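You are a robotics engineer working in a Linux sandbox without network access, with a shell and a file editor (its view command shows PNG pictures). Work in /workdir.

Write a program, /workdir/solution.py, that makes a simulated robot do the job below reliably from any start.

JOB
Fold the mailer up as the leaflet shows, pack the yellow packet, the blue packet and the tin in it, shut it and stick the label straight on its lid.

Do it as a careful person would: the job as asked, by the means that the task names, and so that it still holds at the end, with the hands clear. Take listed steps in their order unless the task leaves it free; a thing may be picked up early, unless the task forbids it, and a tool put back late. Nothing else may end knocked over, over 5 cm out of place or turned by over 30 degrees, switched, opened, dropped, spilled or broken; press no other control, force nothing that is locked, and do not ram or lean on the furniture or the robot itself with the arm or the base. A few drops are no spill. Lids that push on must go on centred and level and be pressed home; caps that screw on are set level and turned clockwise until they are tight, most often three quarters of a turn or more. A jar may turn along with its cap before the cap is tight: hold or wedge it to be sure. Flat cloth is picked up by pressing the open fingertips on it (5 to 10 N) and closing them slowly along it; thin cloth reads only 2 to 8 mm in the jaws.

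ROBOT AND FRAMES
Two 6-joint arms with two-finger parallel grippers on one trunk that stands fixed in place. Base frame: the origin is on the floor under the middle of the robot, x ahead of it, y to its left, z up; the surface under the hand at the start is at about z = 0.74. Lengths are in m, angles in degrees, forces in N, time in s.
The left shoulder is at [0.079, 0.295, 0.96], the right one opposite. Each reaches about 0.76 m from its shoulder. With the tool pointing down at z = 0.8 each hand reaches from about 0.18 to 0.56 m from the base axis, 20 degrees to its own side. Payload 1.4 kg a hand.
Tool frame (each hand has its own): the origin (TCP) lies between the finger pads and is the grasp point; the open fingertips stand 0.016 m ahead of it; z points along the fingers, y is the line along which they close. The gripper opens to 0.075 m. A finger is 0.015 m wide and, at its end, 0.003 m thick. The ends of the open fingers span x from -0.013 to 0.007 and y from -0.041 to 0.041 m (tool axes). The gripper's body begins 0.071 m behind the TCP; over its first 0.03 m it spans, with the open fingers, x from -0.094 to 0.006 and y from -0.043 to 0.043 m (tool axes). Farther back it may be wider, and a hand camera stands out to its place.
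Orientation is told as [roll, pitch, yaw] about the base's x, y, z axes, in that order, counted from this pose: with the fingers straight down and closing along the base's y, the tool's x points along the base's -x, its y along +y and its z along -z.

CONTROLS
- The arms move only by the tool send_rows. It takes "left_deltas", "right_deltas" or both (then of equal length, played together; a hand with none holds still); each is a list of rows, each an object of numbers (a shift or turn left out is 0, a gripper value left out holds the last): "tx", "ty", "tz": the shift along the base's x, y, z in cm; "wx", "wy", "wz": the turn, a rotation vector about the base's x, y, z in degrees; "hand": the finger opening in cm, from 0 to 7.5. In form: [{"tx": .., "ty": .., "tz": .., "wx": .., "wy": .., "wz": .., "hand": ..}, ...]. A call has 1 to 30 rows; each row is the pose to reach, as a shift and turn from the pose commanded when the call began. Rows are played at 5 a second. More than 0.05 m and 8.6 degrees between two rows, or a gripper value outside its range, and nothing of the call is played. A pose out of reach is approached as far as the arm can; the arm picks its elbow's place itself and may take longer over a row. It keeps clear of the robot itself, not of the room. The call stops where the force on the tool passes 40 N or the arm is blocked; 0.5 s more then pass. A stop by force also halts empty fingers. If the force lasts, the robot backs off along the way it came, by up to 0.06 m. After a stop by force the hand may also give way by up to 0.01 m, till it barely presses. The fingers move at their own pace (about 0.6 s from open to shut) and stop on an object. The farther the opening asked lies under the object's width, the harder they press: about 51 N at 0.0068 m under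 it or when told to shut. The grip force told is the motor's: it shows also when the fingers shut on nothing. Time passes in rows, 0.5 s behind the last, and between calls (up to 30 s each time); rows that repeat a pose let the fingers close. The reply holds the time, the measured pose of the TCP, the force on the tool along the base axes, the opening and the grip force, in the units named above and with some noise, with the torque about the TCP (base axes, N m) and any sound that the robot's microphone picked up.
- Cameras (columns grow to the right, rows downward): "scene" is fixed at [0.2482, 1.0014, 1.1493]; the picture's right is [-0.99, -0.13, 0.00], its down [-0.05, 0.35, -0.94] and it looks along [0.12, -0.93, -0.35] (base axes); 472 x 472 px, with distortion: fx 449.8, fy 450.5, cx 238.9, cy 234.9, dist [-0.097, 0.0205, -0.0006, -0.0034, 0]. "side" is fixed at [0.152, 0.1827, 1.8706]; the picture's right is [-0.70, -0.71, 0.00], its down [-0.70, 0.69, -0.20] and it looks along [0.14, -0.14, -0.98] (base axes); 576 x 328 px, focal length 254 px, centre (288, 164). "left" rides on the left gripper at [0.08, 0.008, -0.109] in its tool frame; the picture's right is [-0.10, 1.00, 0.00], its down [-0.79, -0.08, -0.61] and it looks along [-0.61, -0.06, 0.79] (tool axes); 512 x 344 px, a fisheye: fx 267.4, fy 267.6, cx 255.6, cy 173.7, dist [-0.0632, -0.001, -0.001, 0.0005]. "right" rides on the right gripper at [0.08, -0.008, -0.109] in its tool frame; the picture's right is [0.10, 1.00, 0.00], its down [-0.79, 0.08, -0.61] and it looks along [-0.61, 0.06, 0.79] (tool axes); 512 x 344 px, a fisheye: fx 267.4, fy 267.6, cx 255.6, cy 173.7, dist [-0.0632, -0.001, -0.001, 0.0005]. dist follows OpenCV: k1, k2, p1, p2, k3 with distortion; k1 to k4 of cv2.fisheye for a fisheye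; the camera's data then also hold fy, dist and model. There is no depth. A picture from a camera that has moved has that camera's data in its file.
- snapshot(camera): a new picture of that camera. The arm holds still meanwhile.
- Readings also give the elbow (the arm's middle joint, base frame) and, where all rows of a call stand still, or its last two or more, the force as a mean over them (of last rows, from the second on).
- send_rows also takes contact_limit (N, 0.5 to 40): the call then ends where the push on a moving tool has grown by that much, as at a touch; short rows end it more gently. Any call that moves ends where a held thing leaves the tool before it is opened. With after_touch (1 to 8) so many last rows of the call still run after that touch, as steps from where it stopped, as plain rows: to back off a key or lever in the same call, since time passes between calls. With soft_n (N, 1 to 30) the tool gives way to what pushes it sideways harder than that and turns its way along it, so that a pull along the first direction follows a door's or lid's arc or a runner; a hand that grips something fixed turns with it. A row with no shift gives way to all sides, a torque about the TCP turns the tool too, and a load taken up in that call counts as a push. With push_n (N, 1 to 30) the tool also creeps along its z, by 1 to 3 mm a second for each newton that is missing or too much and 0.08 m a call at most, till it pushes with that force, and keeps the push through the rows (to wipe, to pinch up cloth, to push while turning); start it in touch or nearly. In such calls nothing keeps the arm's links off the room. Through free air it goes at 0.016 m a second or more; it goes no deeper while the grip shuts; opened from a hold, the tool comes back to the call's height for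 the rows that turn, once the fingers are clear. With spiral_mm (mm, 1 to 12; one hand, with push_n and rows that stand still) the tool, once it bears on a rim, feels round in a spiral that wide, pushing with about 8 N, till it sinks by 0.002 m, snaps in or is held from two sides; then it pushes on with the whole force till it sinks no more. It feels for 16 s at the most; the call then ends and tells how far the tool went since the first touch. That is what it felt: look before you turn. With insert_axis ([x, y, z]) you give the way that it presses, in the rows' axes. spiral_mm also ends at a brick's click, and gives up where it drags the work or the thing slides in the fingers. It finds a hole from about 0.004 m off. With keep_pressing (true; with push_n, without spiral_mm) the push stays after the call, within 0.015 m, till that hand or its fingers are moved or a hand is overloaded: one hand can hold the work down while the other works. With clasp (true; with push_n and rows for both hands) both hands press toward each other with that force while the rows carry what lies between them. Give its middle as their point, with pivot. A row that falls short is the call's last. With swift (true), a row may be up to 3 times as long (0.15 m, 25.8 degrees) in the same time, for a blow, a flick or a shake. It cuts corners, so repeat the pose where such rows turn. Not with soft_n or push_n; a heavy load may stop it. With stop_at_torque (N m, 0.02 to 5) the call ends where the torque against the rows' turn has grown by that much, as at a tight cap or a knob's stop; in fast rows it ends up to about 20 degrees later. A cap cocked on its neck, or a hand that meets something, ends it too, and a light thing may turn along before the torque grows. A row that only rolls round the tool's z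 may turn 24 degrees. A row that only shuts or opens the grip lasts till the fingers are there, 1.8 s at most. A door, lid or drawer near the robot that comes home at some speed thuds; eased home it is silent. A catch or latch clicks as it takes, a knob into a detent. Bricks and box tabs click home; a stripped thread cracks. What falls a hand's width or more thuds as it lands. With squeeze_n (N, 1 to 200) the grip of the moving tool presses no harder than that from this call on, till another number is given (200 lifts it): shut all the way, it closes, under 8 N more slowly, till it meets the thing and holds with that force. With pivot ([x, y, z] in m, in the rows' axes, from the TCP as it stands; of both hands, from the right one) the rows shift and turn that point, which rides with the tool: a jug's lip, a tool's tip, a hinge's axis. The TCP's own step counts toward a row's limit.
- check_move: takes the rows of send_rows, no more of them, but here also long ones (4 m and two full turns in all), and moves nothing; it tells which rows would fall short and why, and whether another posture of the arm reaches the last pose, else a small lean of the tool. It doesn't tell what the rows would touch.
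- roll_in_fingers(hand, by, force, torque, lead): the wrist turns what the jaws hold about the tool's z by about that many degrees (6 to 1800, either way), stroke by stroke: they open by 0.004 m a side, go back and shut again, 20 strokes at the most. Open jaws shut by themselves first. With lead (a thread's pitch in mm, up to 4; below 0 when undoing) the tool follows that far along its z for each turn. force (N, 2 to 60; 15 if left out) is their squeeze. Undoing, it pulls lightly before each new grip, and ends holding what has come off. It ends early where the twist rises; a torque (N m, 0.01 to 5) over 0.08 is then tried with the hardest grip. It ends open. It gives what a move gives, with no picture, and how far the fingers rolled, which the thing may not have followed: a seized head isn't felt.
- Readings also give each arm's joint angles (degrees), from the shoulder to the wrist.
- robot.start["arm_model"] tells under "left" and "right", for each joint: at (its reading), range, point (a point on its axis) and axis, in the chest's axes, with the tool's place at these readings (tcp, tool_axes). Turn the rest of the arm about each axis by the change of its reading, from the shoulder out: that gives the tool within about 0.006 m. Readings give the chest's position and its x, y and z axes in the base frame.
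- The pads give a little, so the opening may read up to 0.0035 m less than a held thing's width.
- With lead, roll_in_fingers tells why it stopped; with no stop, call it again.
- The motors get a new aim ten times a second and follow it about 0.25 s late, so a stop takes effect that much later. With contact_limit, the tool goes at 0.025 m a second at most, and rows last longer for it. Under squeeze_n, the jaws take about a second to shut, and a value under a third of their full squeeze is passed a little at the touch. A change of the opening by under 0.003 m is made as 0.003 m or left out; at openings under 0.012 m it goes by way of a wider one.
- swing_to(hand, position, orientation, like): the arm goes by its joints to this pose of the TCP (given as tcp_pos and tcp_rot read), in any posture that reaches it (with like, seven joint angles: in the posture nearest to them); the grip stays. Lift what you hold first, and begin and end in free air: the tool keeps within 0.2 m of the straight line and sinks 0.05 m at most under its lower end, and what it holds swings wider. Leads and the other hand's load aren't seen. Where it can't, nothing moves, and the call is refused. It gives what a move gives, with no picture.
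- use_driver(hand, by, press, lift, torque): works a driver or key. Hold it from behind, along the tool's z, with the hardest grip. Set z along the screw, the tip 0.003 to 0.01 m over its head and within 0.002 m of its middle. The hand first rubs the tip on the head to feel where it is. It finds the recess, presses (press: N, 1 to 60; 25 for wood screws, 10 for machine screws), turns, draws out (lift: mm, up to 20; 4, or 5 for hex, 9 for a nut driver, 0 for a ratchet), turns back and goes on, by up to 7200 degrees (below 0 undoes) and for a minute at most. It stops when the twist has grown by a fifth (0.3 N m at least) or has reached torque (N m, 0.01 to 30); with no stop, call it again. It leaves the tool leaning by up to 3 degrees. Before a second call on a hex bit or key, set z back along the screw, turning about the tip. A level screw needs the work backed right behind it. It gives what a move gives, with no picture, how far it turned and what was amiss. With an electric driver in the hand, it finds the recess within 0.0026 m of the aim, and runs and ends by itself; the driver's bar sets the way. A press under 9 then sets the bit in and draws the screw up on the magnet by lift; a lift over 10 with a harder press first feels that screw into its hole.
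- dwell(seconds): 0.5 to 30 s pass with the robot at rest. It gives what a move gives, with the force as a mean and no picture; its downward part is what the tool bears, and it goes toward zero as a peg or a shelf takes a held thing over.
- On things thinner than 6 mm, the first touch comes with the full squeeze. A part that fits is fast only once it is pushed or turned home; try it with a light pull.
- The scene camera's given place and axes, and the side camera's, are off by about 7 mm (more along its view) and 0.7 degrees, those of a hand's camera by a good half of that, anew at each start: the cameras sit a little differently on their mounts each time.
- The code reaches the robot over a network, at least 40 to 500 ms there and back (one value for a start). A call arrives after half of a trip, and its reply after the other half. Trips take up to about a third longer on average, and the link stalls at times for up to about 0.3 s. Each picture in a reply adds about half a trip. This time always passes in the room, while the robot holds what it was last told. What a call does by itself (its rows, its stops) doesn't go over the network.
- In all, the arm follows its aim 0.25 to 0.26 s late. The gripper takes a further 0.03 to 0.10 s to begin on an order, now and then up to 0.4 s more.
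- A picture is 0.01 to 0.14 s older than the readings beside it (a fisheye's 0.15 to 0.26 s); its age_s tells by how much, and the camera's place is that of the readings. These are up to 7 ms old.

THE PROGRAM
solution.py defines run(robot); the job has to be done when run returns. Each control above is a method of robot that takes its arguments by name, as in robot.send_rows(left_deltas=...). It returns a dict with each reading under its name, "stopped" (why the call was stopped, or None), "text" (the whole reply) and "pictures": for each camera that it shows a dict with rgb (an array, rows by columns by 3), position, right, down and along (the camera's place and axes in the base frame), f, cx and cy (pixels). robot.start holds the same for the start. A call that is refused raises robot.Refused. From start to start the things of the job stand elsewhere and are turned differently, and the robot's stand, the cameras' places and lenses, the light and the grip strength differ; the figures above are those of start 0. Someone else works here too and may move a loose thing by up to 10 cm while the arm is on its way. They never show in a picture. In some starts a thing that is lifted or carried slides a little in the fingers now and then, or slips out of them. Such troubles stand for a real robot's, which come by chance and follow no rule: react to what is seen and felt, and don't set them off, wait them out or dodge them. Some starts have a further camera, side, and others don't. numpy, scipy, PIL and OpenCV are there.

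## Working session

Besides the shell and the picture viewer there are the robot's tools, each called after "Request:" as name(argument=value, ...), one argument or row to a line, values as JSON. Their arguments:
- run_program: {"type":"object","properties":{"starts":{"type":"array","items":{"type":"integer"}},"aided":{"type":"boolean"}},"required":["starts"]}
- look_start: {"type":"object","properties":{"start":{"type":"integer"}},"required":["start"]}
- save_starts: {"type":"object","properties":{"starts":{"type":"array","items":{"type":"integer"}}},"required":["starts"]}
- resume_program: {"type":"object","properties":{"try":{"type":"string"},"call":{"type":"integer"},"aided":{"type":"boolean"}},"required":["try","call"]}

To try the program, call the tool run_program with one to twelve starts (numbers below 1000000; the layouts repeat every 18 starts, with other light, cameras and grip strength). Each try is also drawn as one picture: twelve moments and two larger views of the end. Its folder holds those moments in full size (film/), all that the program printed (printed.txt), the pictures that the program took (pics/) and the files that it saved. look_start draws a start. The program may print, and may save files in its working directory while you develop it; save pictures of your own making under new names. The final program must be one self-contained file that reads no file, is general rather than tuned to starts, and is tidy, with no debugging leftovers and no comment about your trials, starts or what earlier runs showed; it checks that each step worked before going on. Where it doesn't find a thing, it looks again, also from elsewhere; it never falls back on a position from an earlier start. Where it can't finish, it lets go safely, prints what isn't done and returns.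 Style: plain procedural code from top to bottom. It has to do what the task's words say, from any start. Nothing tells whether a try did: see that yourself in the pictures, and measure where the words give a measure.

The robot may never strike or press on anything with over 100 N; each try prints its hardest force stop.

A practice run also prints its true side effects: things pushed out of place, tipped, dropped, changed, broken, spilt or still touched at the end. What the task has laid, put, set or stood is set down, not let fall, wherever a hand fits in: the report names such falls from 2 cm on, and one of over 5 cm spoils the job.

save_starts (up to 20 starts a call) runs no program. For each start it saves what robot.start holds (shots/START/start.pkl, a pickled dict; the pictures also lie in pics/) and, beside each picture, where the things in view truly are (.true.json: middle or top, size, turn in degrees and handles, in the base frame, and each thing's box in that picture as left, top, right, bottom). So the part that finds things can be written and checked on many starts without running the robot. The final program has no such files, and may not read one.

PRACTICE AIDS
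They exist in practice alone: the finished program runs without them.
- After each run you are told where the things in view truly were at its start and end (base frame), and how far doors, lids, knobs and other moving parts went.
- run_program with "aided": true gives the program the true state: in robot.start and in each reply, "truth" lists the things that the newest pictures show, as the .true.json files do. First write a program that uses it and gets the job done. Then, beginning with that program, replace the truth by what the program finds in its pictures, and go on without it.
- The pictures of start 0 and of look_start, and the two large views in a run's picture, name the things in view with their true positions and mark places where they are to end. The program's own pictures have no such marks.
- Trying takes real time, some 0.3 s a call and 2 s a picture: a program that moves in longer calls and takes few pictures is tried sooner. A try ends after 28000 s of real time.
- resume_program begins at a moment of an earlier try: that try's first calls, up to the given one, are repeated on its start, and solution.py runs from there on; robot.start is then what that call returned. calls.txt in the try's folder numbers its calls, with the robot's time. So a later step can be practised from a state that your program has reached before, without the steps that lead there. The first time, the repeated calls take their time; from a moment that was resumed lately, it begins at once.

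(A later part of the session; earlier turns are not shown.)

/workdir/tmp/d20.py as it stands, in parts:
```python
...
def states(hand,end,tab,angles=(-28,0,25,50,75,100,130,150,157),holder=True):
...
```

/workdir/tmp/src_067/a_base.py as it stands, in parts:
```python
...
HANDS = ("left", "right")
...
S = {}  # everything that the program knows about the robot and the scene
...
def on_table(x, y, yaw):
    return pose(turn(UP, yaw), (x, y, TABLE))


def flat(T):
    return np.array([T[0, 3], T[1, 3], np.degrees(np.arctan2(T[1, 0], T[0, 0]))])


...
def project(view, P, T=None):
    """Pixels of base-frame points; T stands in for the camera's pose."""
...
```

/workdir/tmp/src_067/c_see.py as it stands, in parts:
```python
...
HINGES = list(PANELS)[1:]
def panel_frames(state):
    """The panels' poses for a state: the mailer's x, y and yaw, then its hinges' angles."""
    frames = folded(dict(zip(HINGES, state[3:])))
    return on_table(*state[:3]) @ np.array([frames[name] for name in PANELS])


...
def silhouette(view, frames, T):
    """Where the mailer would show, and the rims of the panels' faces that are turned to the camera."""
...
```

```bash
cd /workdir; N=40 W=150 tools/lg 067 131 "CK rrolled" "CK rside" | grep -v '^!! *$'; for s in 122 124 125 126 127 128 129 130 131; do echo "== $s"; grep -B2 -E "SUBST \['" runs/067_start$s/log.txt | grep -A0 -E "^LOC" | cut -c1-150; done
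```

```text
CK rrolled 235
pinched t425 w8.6 90.3 68.6 111.4 X84.6 z3.1 F2,-3,5 e5,-5,-4 |421 164 -80 t0
LOC 17 t425 share 0.80 doubt 1.2 moved 2,7,2 err 2.4,4.0,0.8 t0 
   SUBST [] OFF ['right top 90/69', 'right inner 90/111']
eased t428 w9.1 90.3 69.6 110.4 X84.6 z2.9 F-2,1,2 e2,-1,2 |421 164 -80 t0
!! heard: click, click
press 10 t430 w9.4 90.3 80.1 100.2 X84.7 z1.8 F2,-3,9 e1,-3,-2 |421 164 -80 t0
press 18 t432 w9.4 90.3 80.5 99.8 X84.7 z1.7 F2,-2,16 e0,-4,-4 |421 164 -80 t0
press 18 t434 w20.5 90.3 81.3 98.1 X83.5 z1.6 F1,-1,15 e-1,-5,-5 |421 164 -80 t0
press 23 t436 w20.5 90.3 81.3 98.1 X83.5 z1.6 F2,-2,20 e-1,-5,-6 |421 164 -80 t0
off t438 w23.4 89.7 81.4 98.0 X83.5 z1.7 F0,-1,-1 e0,-1,-1 |421 164 -80 t0
LOC 18 t452 share 0.88 doubt 1.0 moved 2,-2,-1 err 4.3,1.2,-0.1 t0 lid 1(1)/1
   SUBST [] OFF ['right top 90/81']
CK rside 255
== 122
LOC 12 t472 share 0.88 doubt 1.9 moved 8,-5,1 err 6.0,-7.4,0.2 t0 front 93(1)/89 back 76(1)/77
== 124
LOC 12 t381 share 0.79 doubt 1.7 moved 4,-5,2 err 5.1,-4.7,1.5 t0 front 95(1)/90 back 74(1)/75
--
LOC 20 t473 share 0.72 doubt 1.1 moved -5,2,1 err -3.2,5.1,1.5 t0 
== 125
LOC 13 t379 share 0.94 doubt 1.7 moved 4,-6,-0 err 5.6,-5.6,0.2 t0 front 91(1)/90 back 73(1)/75
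--
LOC 20 t470 share 0.61 doubt 1.2 moved -7,1,0 err -6.3,0.7,0.5 t0 
== 126
LOC 11 t364 share 0.83 doubt 1.8 moved 9,-3,1 err 9.6,-4.4,0.9 t0 front 92(1)/90 back 74(1)/74
--
LOC 36 t778 share 0.71 doubt 1.2 moved -0,-0,0 err 1.8,-2.9,-1.1 t0 right wing 83(5)/94
--
LOC 40 t866 share 0.93 doubt 1.3 moved 7,24,-1 err 7.1,-3.7,-0.4 t0 
== 127
LOC 13 t431 share 0.85 doubt 1.7 moved 7,-7,1 err 5.0,-3.4,0.0 t0 front 93(1)/90 back 75(1)/77
--
LOC 20 t527 share 0.69 doubt 1.1 moved -5,5,2 err -5.8,2.7,1.1 t0 
== 128
LOC 16 t439 share 0.88 doubt 1.7 moved 4,-7,1 err 7.2,-6.7,0.7 t0 front 93(1)/90 back 74(1)/75
--
LOC 43 t887 share 0.89 doubt 1.0 moved 3,2,0 err 0.5,-2.7,-0.0 t0 left wing 94(7)/84 lid -3(1)/nan
== 129
LOC 12 t443 share 0.91 doubt 1.6 moved 0,-3,-0 err -0.5,-7.6,-0.3 t0 front 87(1)/86 back 80(1)/81
--
LOC 13 t455 share 0.88 doubt 1.8 moved 7,-3,1 err 13.9,-8.3,0.4 t0 front 90(2)/90 back 75(1)/76
--
LOC 39 t919 share 0.84 doubt 1.1 moved 2,-0,0 err 4.2,-4.3,1.2 t0 left wing 92(4)/90 lid -4(1)/nan
--
LOC 41 t977 share 0.95 doubt 1.2 moved 14,40,-8 err 9.9,-2.5,0.2 t0 
== 130
LOC 13 t387 share 0.95 doubt 1.4 moved -1,-3,-0 err 0.6,-6.1,0.7 t0 front 85(1)/84 back 80(1)/81
--
LOC 14 t398 share 0.86 doubt 1.8 moved 10,-5,0 err 9.7,-2.5,0.8 t0 front 90(1)/90 back 74(1)/75
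--
LOC 39 t797 share 0.78 doubt 1.0 moved -1,1,0 err 0.6,2.5,0.2 t0 right wing 83(4)/94
--
LOC 41 t828 share 0.87 doubt 1.0 moved 1,3,-1 err 1.7,-0.7,1.4 t0 left wing 97(8)/82 lid -1(1)/nan
--
LOC 43 t880 share 0.94 doubt 1.3 moved 9,40,-8 err 6.3,2.2,0.4 t0 
== 131
LOC 9 t326 share 0.91 doubt 1.4 moved -2,-2,-1 err -0.1,-6.6,-0.1 t0 front 87(1)/86 back 80(1)/81
--
LOC 10 t336 share 0.84 doubt 1.7 moved 7,-9,1 err 8.7,-3.6,0.1 t0 front 95(1)/90 back 74(1)/76
--
LOC 14 t397 share 0.78 doubt 1.0 moved 1,-0,-0 err 7.0,0.6,-0.7 t0 
--
LOC 16 t421 share 0.82 doubt 1.0 moved 2,6,1 err 6.4,3.1,-0.2 t0 
--
LOC 23 t523 share 0.85 doubt 1.2 moved 3,-2,-0 err 6.4,2.4,-0.2 t2 left outer 27(1)/23
--
LOC 25 t540 share 0.86 doubt 1.1 moved 6,3,-0 err 7.2,3.5,0.2 t0 
--
LOC 27 t562 share 0.75 doubt 0.9 moved -2,3,0 err 6.2,2.3,0.2 t0 lid 3(2)/0
--
LOC 36 t774 share 0.86 doubt 1.0 moved 0,4,-1 err 4.4,-0.3,-0.2 t0 left wing 101(8)/84 lid -0(1)/nan
--
LOC 38 t827 share 0.95 doubt 1.3 moved 9,42,-7 err 7.5,-2.9,-0.5 t0 
```

```bash
cd /workdir; for s in 122 124 125 126 127 128 129 130 131; do echo "== $s"; grep -E "^(pinched|press 10|press 23|off) t[0-9]+ w|heard" runs/067_start$s/log.txt | sed -E 's/ \|.*//; s/t[0-9]+ //; s/!! heard://; s/ F[-0-9,]+//; s/ (89|90)\.[0-9] / /' | paste -sd';' | sed 's/;pinched/\npinched/g' | cut -c1-210; done
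```

```text
== 122
pinched w8.3 67.3 112.7 X84.7 z3.2 e-0,-3,-3; click, click;press 10 w9.2 79.9 100.4 X84.7 z1.8 e-3,-3,1;press 23 w20.3 89.9 89.6 X83.5 z0.7 e-7,-5,-4;off w24.2 89.9 89.6 X83.5 z0.7 e-5,-0,2
pinched w8.4 68.9 111.2 X84.8 z3.1 e-1,0,-0; click, click;press 10 w9.2 80.5 99.8 X84.7 z1.8 e1,-0,0;press 23 w20.2 89.0 91.4 X84.7 z0.8 e5,-2,-3;off w24.2 89.0 90.5 X83.6 z0.8 e3,1,-0
== 124
pinched w8.4 69.9 110.1 X84.6 z2.9 e1,-5,-2; click, click;press 10 w9.2 80.2 100.1 X84.7 z1.8 e-2,-3,-2;press 23 w20.3 89.8 90.5 X84.6 z0.7 e-6,-4,-7;off w24.4 89.7 89.7 X83.4 z0.8 e-4,-1,-1
pinched w8.5 74.9 105.3 X84.7 z2.4 e-1,-1,-2; click, click;press 10 w9.4 80.2 100.1 X84.7 z1.8 e1,-1,1;press 23 w19.7 88.9 91.4 X84.6 z0.8 e6,-2,-4;off w23.7 88.8 90.6 X83.4 z0.9 e0,0,-3
== 125
pinched w8.5 69.0 111.1 X84.8 z3.0 e1,-3,1; click, click;press 10 w9.2 80.6 99.7 X84.7 z1.8 e-2,-3,-1;press 23 w20.5 89.7 90.7 X84.7 z0.7 e-6,-3,-4;off w24.5 89.6 89.8 X83.4 z0.8 e-6,-0,0
pinched w8.5 68.1 111.9 X84.7 z3.1 e-0,-1,-1; click, click;press 10 w9.2 80.6 99.7 X84.7 z1.8 e0,-1,-2;press 23 w20.3 88.9 91.4 X84.6 z0.9 e5,-3,-4;off w24.3 88.9 90.6 X83.6 z0.9 e2,1,-2
== 126
pinched w8.4 67.8 112.2 X84.7 z3.2 e1,-3,-4; click, click;press 10 w9.3 80.4 99.9 X84.7 z1.8 e-2,-3,-1;press 23 w20.3 89.9 90.4 X84.6 z0.7 e-7,-5,-6;off w24.3 89.9 89.6 X83.5 z0.7 e-4,-1,1
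pinched w8.5 70.2 109.9 X84.7 z2.9 e-0,1,1; click, click;press 10 w9.3 81.0 99.3 X84.7 z1.7 e1,0,-1;press 23 w20.3 88.2 91.2 X83.4 z0.9 e5,-1,-3;off w24.1 88.5 90.9 X83.4 z0.9 e3,2,-0
== 127
pinched w8.5 68.5 111.5 X84.7 z3.1 e1,-2,-3; click, click;press 10 w9.2 80.3 100.0 X84.7 z1.8 e0,-1,-1;press 23 w20.5 89.5 90.7 X84.5 z0.8 e-5,-3,-4;off w24.4 89.4 90.1 X83.6 z0.8 e-5,0,0
pinched w8.5 68.7 111.4 X84.8 z3.1 e0,-1,-1; click, click;press 10 w9.2 80.7 99.6 X84.7 z1.8 e1,-0,-1;press 23 w20.2 89.2 91.1 X84.6 z0.8 e4,-2,-3;off w24.4 89.2 90.2 X83.4 z0.8 e1,-0,-3
== 128
pinched w8.3 72.8 107.4 X84.8 z2.6 e2,-3,-4; click, click;press 10 w9.2 80.1 100.2 X84.7 z1.8 e0,-2,-1;press 23 w20.5 89.5 90.3 X83.9 z0.8 e-4,-3,-4;off w24.4 89.5 89.9 X83.4 z0.8 e-4,1,1
pinched w8.6 77.8 102.5 X84.7 z2.1 e-1,-2,-2; click, click;press 10 w9.2 80.8 99.5 X84.7 z1.8 e1,-1,-1;press 23 w20.5 88.8 90.7 X83.6 z0.9 e4,-1,-4;off w24.4 88.8 90.6 X83.4 z0.9 e2,1,-2
== 129
pinched w8.4 73.7 106.5 X84.7 z2.5 e1,-1,0; click, click;press 10 w9.2 80.0 100.3 X84.7 z1.8 e-1,-1,2;press 23 w20.4 90.2 90.1 X84.6 z0.7 e-5,-3,-2;off w24.4 90.1 89.4 X83.5 z0.7 e-2,0,2
pinched w8.4 67.8 112.2 X84.7 z3.2 e-2,1,-0; click, click;press 10 w9.2 80.3 100.0 X84.7 z1.8 e0,-0,1;press 23 w20.4 88.5 91.9 X84.7 z0.9 e6,-1,-3;off w24.2 88.9 90.5 X83.4 z0.9 e3,2,2
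== 130
pinched w8.4 68.9 111.1 X84.6 z3.0 e1,-3,-2; click, click;press 10 w9.4 79.9 100.4 X84.7 z1.8 e-0,-2,0;press 23 w20.4 89.9 90.3 X84.5 z0.7 e-6,-4,-4;off w24.2 89.9 89.6 X83.5 z0.7 e-1,1,2
pinched w8.6 77.4 102.9 X84.7 z2.1 e-0,-2,-0; click, click;press 10 w9.4 80.7 99.6 X84.7 z1.8 e1,-0,-1;press 23 w20.4 89.2 90.3 X83.6 z0.8 e5,-2,-5;off w24.2 89.2 90.3 X83.6 z0.8 e2,1,-2
== 131
pinched w8.6 68.6 111.4 X84.6 z3.1 e5,-5,-4; click, click;press 10 w9.4 80.1 100.2 X84.7 z1.8 e1,-3,-2;press 23 w20.5 81.3 98.1 X83.5 z1.6 e-1,-5,-6;off w23.4 81.4 98.0 X83.5 z1.7 e0,-1,-1
pinched w8.6 69.5 110.6 X84.7 z3.0 e0,-2,-2; click, click;press 10 w9.4 80.7 99.6 X84.7 z1.8 e1,-2,-0;press 23 w20.3 89.1 91.1 X84.5 z0.8 e6,-3,-2;off w24.2 89.1 90.3 X83.4 z0.8 e3,1,-0
```

```bash
cd /workdir; cat > tools/locv.py <<'EOF'
"""locv.py run start:n ... : overlay of truth (green) and the fit (blue)"""
import sys,pickle,glob; sys.path.insert(0,'/workdir/tools')
from design import *
TN={'front':'front wall','back':'back wall','tuck':'tuck flap','lid':'lid'}|{f'{h} {a}':f'{h} {b}' for h in HANDS for a,b in (('front ear','front ear'),('back ear','back ear'),('wing','lid wing'),('outer','outer wall'),('top','wall top'),('inner','inner wall'))}
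def load(run,s,n):
    d=f'/workdir/runs/{run}_start{s}'; L=pickle.load(open(d+'/loc%02d.pkl'%n,'rb')); S['white']=L['white']; views=[]
    for v in L['views']:
        colour = cv2.GaussianBlur(v["rgb"].astype(np.float32), (0, 0), 0.7) / S["white"][v['name']].astype(np.float32)
        v["light"] = colour.mean(2); v["tint"] = colour / (v["light"][..., None] + 6); red, green, blue = v["tint"].transpose(2, 0, 1)
        v["pink"] = red - green - 2.5 * np.maximum(green - blue - 0.08, 0); level = np.percentile(v["light"], 70); pink = np.clip((v["pink"] - 0.17) * 12, -1, 1)
        v["evidence"] = pink * np.where(pink > 0, v["light"] > 0.2 * level, (v["light"] > 0.55 * level) & (v['hidden'] == 0)); views.append(v)
    m=L['truth'].get('mailer') or L['truth'].get('mailer inside'); L['true']=None
    if m: L['true']=np.r_[flat(L['tcorr']@on_table(*m['centre'][:2],m['yaw'])),[L['truth'].get('mailer '+TN[n],{}).get('now',L['angles'].get(n,0)) for n in HINGES]]
    return L,views
def overlay(v,states):
    im=v['rgb'][:,:,::-1].copy()
    for st,c in zip(states,((0,255,0),(255,80,0))):
        m,_=silhouette(v,panel_frames(st),v['pose']); cv2.drawContours(im,cv2.findContours(m,cv2.RETR_LIST,cv2.CHAIN_APPROX_NONE)[0],-1,c)
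    if v['name']=='scene':
        u,w=project(v,[*states[0][:2],.8]).astype(int); im=cv2.resize(im[max(w-86,0):max(w-86,0)+172,max(u-128,0):max(u-128,0)+256],(512,344))
    return im
if __name__=='__main__':
    rows=[]
    for a in sys.argv[2:]:
        L,views=load(sys.argv[1],*map(int,a.split(':'))); rows.append(np.hstack([overlay(v,(L['true'],L['state'])) for v in views]))
    cv2.imwrite('/workdir/tmp/a.png',np.vstack(rows))
EOF
python3 tools/locv.py 067 126:11 131:14 129:12 129:41
```

```text
(no output)
```

View /workdir/tmp/a.png

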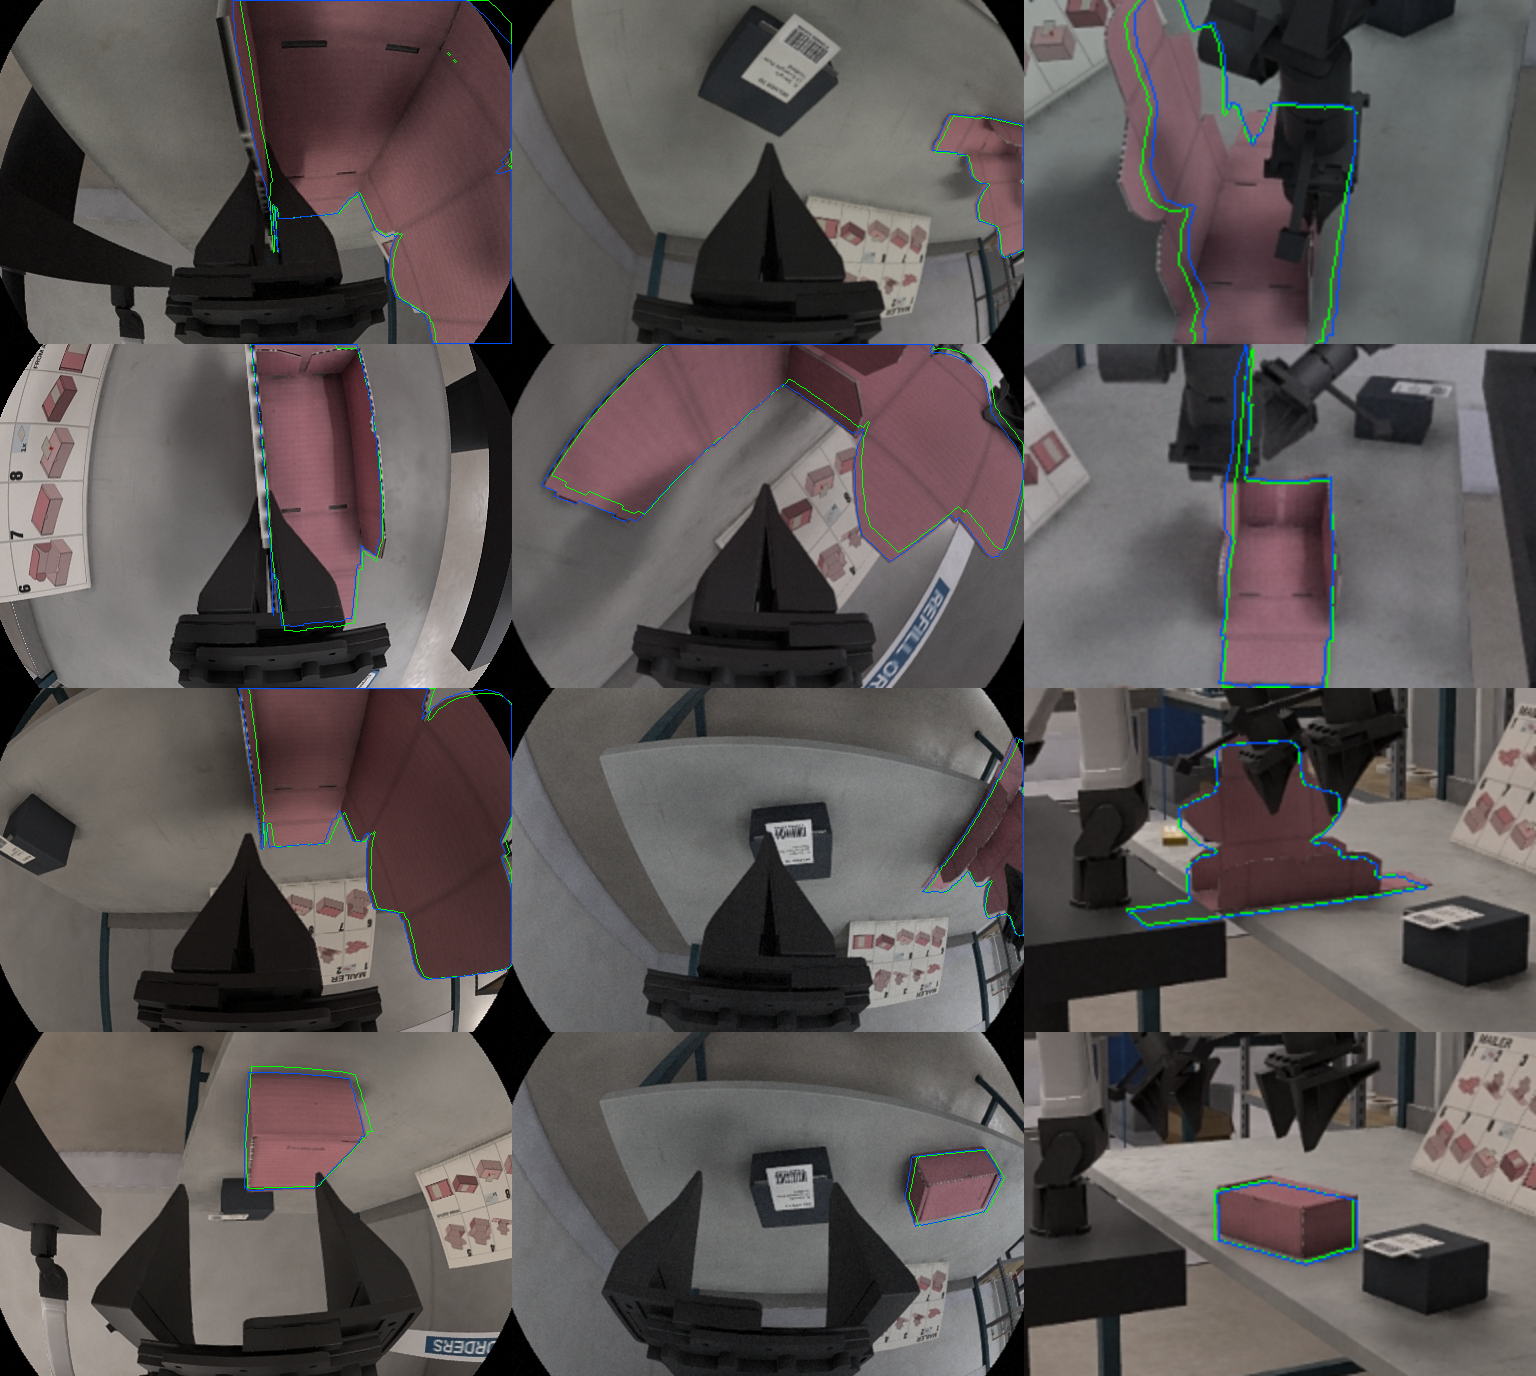

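```bash
cd /workdir; grep -l "left the tool" runs/06*/log.txt; grep -hE '^!!' runs/06[1237]*/log.txt | sed -E 's/[-0-9.]+/N/g' | cut -c1-110 | sort | uniq -c | sort -rn | head -20; for s in 122 124 126 127 128 129 130 131; do grep -E "^(set|picked) l" runs/067_start$s/log.txt | tail -6 | awk '{printf "%s %s %s; ", $1,$4,$9}'; echo; done
```

```text
runs/062_start101/log.txt
runs/062_start104/log.txt
runs/062_start109/log.txt
runs/063_start114/log.txt
runs/063_start116/log.txt
runs/063_start119/log.txt
runs/065_start114/log.txt
     64 !! right hand out of reach, approached as far as the arm can: row N (row N: joint N at its end (N is at the sh
     19 !! heard: click, click
     15 !! stopped in row N (left hand): the force on the tool passed its limit at N N (the readings are from after th
     12 !! stopped in row N (right hand): the force on the tool passed its limit at N N (the readings are from after t
      7 !! stopped in row N (right hand): the held thing left the tool; the commanded pose is now the measured one
      4 !! left hand out of reach, approached as far as the arm can: row N (row N: the arm would meet the robot's body
      4 !! left hand out of reach, approached as far as the arm can: row N (row N: joint N at its end (N is at the sho
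      2 !! the left forearm leant on something, up to N N
      1 !! stopped in row N (right hand): the arm was blocked; the commanded pose is now the measured one
      1 !! stopped in row N (left hand): the held thing left the tool; the commanded pose is now the measured one
picked -454,40,3 w44.7; set -2,-4,5 w44.7; picked -440,124,3 w44.5; set -3,-3,22 w44.5; picked -411,202,4 w45.4; set -0,-2,38 w45.4; 
picked -450,24,2 w44.4; set -1,-3,5 w44.4; picked -439,117,2 w45.4; set -3,-4,20 w45.4; picked -457,-41,3 w44.5; set -2,-1,38 w44.5; 
picked -452,29,4 w45.4; set -1,-4,6 w45.4; picked -446,119,4 w44.5; set -2,-3,22 w44.5; picked -462,-41,4 w44.4; set 1,-2,39 w44.4; 
picked -444,64,3 w44.4; set -0,-5,5 w44.4; picked -455,-1,3 w45.3; set -0,-3,21 w45.3; picked -433,154,3 w44.4; set -1,-4,36 w44.4; 
picked -423,114,3 w45.2; set -2,-3,6 w45.2; picked -451,45,3 w44.2; set -1,-3,22 w44.6; picked -412,205,2 w44.6; set -3,-4,37 w44.6; 
picked -454,32,4 w44.4; set 1,-1,9 w44.4; picked -443,115,3 w44.6; set 1,-1,25 w44.6; picked -430,193,2 w45.6; set 1,-1,40 w45.6; 
picked -457,22,5 w45.4; set -1,-1,13 w45.1; picked -443,105,4 w44.4; set -1,-2,25 w44.4; picked -465,-48,4 w44.4; set 0,-3,40 w44.4; 
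picked -409,128,4 w45.5; set -1,-2,6 w45.5; picked -453,36,4 w44.5; set -1,-1,22 w44.5; picked -460,-45,4 w44.7; set -1,-2,38 w44.7; 
```

```bash
cd /workdir; for s in 122 126 128 130 131; do echo "== $s"; N=60 W=400 tools/lg 067 $s "CK flaps" "CK shut" '^(over|shut|pressed)' | sed -E 's/ [lr] t[0-9]+ [-0-9,]+ e/ /; s/F [-0-9,]+ //; s/(r|l)(wt|ow|fe|iw|be)=[0-9]+ //g; s/fw=(89|90) //; s/bw=(89|90|91) //; s/\|.* (-[0-9]+) t/\1t/; s/shut //' | paste -sd';' | cut -c1-900; done
```

```text
== 122
over  -1,-7,1 w65.1 tf=119 lid=6 llw=89 rlw=92 -80t0;5  -3,-9,-6 w52.4 tf=115 lid=15 llw=89 rlw=92 -82t0;22  -3,-0,-4 w44.0 tf=120 lid=19 llw=89 rlw=92 -81t0;40  -3,0,-2 w43.8 tf=121 lid=37 llw=89 rlw=92 -81t0;52  -4,1,0 w44.0 tf=121 lid=48 llw=89 rlw=92 -81t0;65  -4,4,4 w44.0 tf=121 lid=58 llw=89 rlw=92 -81t0;66  -2,9,5 w44.0 tf=114 lid=58 llw=89 rlw=91 -81t0;68  -0,12,5 w43.7 tf=109 lid=59 llw=89 rlw=91 -81t0;74  2,21,9 w62.0 tf=108 lid=56 llw=89 rlw=91 -81t0;82  2,13,4 w62.0 tf=102 lid=74 llw=89 rlw=91 -81t0;91  1,10,3 w62.0 lid=87 tf=92 llw=89 -80t0;pressed  -1,8,-2 w61.9 lid=92 tf=88 llw=89 -80t0; -1,2,-0 w61.7 lid=92 tf=88 rlw=91 llw=89 -80t0
== 126
over  -1,-9,1 w65.3 tf=120 lid=7 llw=82 rlw=94 -81t0;5  -3,-9,-5 w50.3 tf=118 lid=15 llw=82 rlw=94 -80t0;22  -2,-1,-2 w44.1 tf=123 lid=17 llw=82 rlw=94 -80t0;40  1,9,6 w44.1 tf=133 lid=20 llw=83 rlw=94 -81t0;52  2,7,7 w43.9 tf=134 lid=34 llw=88 rlw=94 -81t0;65  2,9,9 w44.1 tf=135 lid=46 llw=88 rlw=94 -81t0;66  1,14,10 w44.1 tf=132 lid=45 llw=88 rlw=94 -81t0;68  2,18,10 w44.1 tf=130 lid=44 llw=88 rlw=94 -81t0;74  4,22,12 w60.6 tf=117 lid=46 llw=88 rlw=94 -81t0;82  3,15,9 w60.4 lid=66 tf=107 llw=89 rlw=94 -81t0;91  3,13,11 w60.3 lid=78 tf=100 llw=89 -81t0;pressed  3,12,10 w60.3 lid=78 tf=100 llw=89 -81t0; -1,1,-1 w60.3 lid=76 tf=101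 llw=89 rlw=94 -80t0
== 128
over  -1,-10,-1 w65.3 tf=118 lid=7 llw=84 rlw=92 -80t0;5  -2,-9,-5 w52.5 tf=116 lid=13 llw=84 rlw=92 -80t0;22  -3,-2,-3 w44.2 tf=120 lid=18 llw=84 rlw=92 -79t0;40  -2,-1,-1 w43.9 tf=121 lid=36 llw=88 rlw=92 -79t0;52  -2,-0,1 w43.9 tf=121 lid=47 llw=88 rlw=92 -79t0;65  -1,4,3 w44.2 tf=121 lid=58 llw=89 rlw=92 -79t0;66  -1,8,5 w44.2 tf=113 lid=57 llw=89 rlw=92 -79t0;68  0,12,5 w43.9 tf=109 lid=58 llw=89 rlw=92 -79t0;74  3,22,9 w62.7 tf=108 lid=54 llw=89 rlw=92 -79t0;82  2,13,3 w62.4 tf=102 lid=74 llw=89 rlw=92 -79t0;91  2,11,2 w62.7 lid=87 tf=93 llw=89 -79t0;pressed  -1,7,-2 w62.7 lid=92 tf=88 llw=89 -78t0; -2,1,-1 w62.4 lid=92 tf=88 llw=89 rlw=92 -78t0
== 130
over  1,-10,1 w65.5 tf=116 lid=7 llw=82 rlw=94 -83t0;5  -1,-12,-4 w52.3 tf=115 lid=14 llw=82 rlw=94 -82t0;22  -0,-2,-3 w43.9 tf=119 lid=19 llw=82 rlw=94 -82t0;40  2,10,7 w43.9 tf=131 lid=21 llw=83 rlw=94 -82t0;52  2,7,8 w43.9 tf=131 lid=35 llw=88 rlw=94 -82t0;65  2,9,11 w43.9 tf=132 lid=47 llw=88 rlw=94 -82t0;66  2,12,11 w44.2 tf=128 lid=46 llw=88 rlw=94 -82t0;68  2,16,11 w44.2 tf=123 lid=46 llw=88 rlw=94 -82t0;74  4,20,12 w62.4 tf=109 lid=48 llw=88 rlw=94 -82t0;82  5,15,9 w62.2 tf=107 lid=64 llw=89 rlw=94 -81t0;91  5,11,5 w62.2 lid=84 tf=95 llw=89 -81t0;pressed  2,7,-2 w62.2 lid=92 tf=88 llw=89 -81t0; -1,1,0 w61.9 lid=92 tf=88 rlw=94 llw=89 -81t0
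== 131
over  -0,-6,0 w65.0 tf=122 lid=7 llw=84 rlw=93 -81t0;5  -2,-9,-6 w52.3 tf=119 lid=12 llw=84 rlw=93 -81t0;22  -2,-1,-4 w45.0 tf=124 lid=16 llw=84 rlw=93 -81t0;40  -1,3,-0 w44.2 tf=127 lid=32 llw=88 rlw=93 -81t0;52  -1,4,2 w44.2 tf=127 lid=44 llw=88 rlw=93 -81t0;65  -1,6,5 w44.2 tf=128 lid=55 llw=89 rlw=93 -81t0;66  -0,11,7 w44.2 tf=123 lid=53 llw=89 rlw=93 -81t0;68  1,13,8 w44.2 tf=115 lid=54 llw=89 rlw=93 -80t0;74  3,23,10 w62.1 tf=108 lid=53 llw=89 rlw=93 -80t0;82  3,16,4 w62.1 lid=74 tf=103 llw=89 rlw=93 -80t0;91  3,13,3 w62.1 lid=88 tf=92 llw=89 -80t0;pressed  1,12,-1 w62.1 lid=92 tf=88 llw=89 -80t0; 0,1,-0 w61.9 lid=91 tf=88 rlw=93 llw=89 -80t0
```

```bash
cd /workdir; ls; wc -l src/*.py
```

```text
exp.py
lib0.py
lib1.py
pics
runs
shots
solution.py
src
start0
tmp
tools
  394 src/a_base.py
  207 src/b_blank.py
   43 src/c_model.py
  183 src/c_see.py
  307 src/c_table.py
  372 src/d_fold.py
  109 src/dbg.py
  184 src/e_lid.py
  102 src/f_label.py
 1901 total
```

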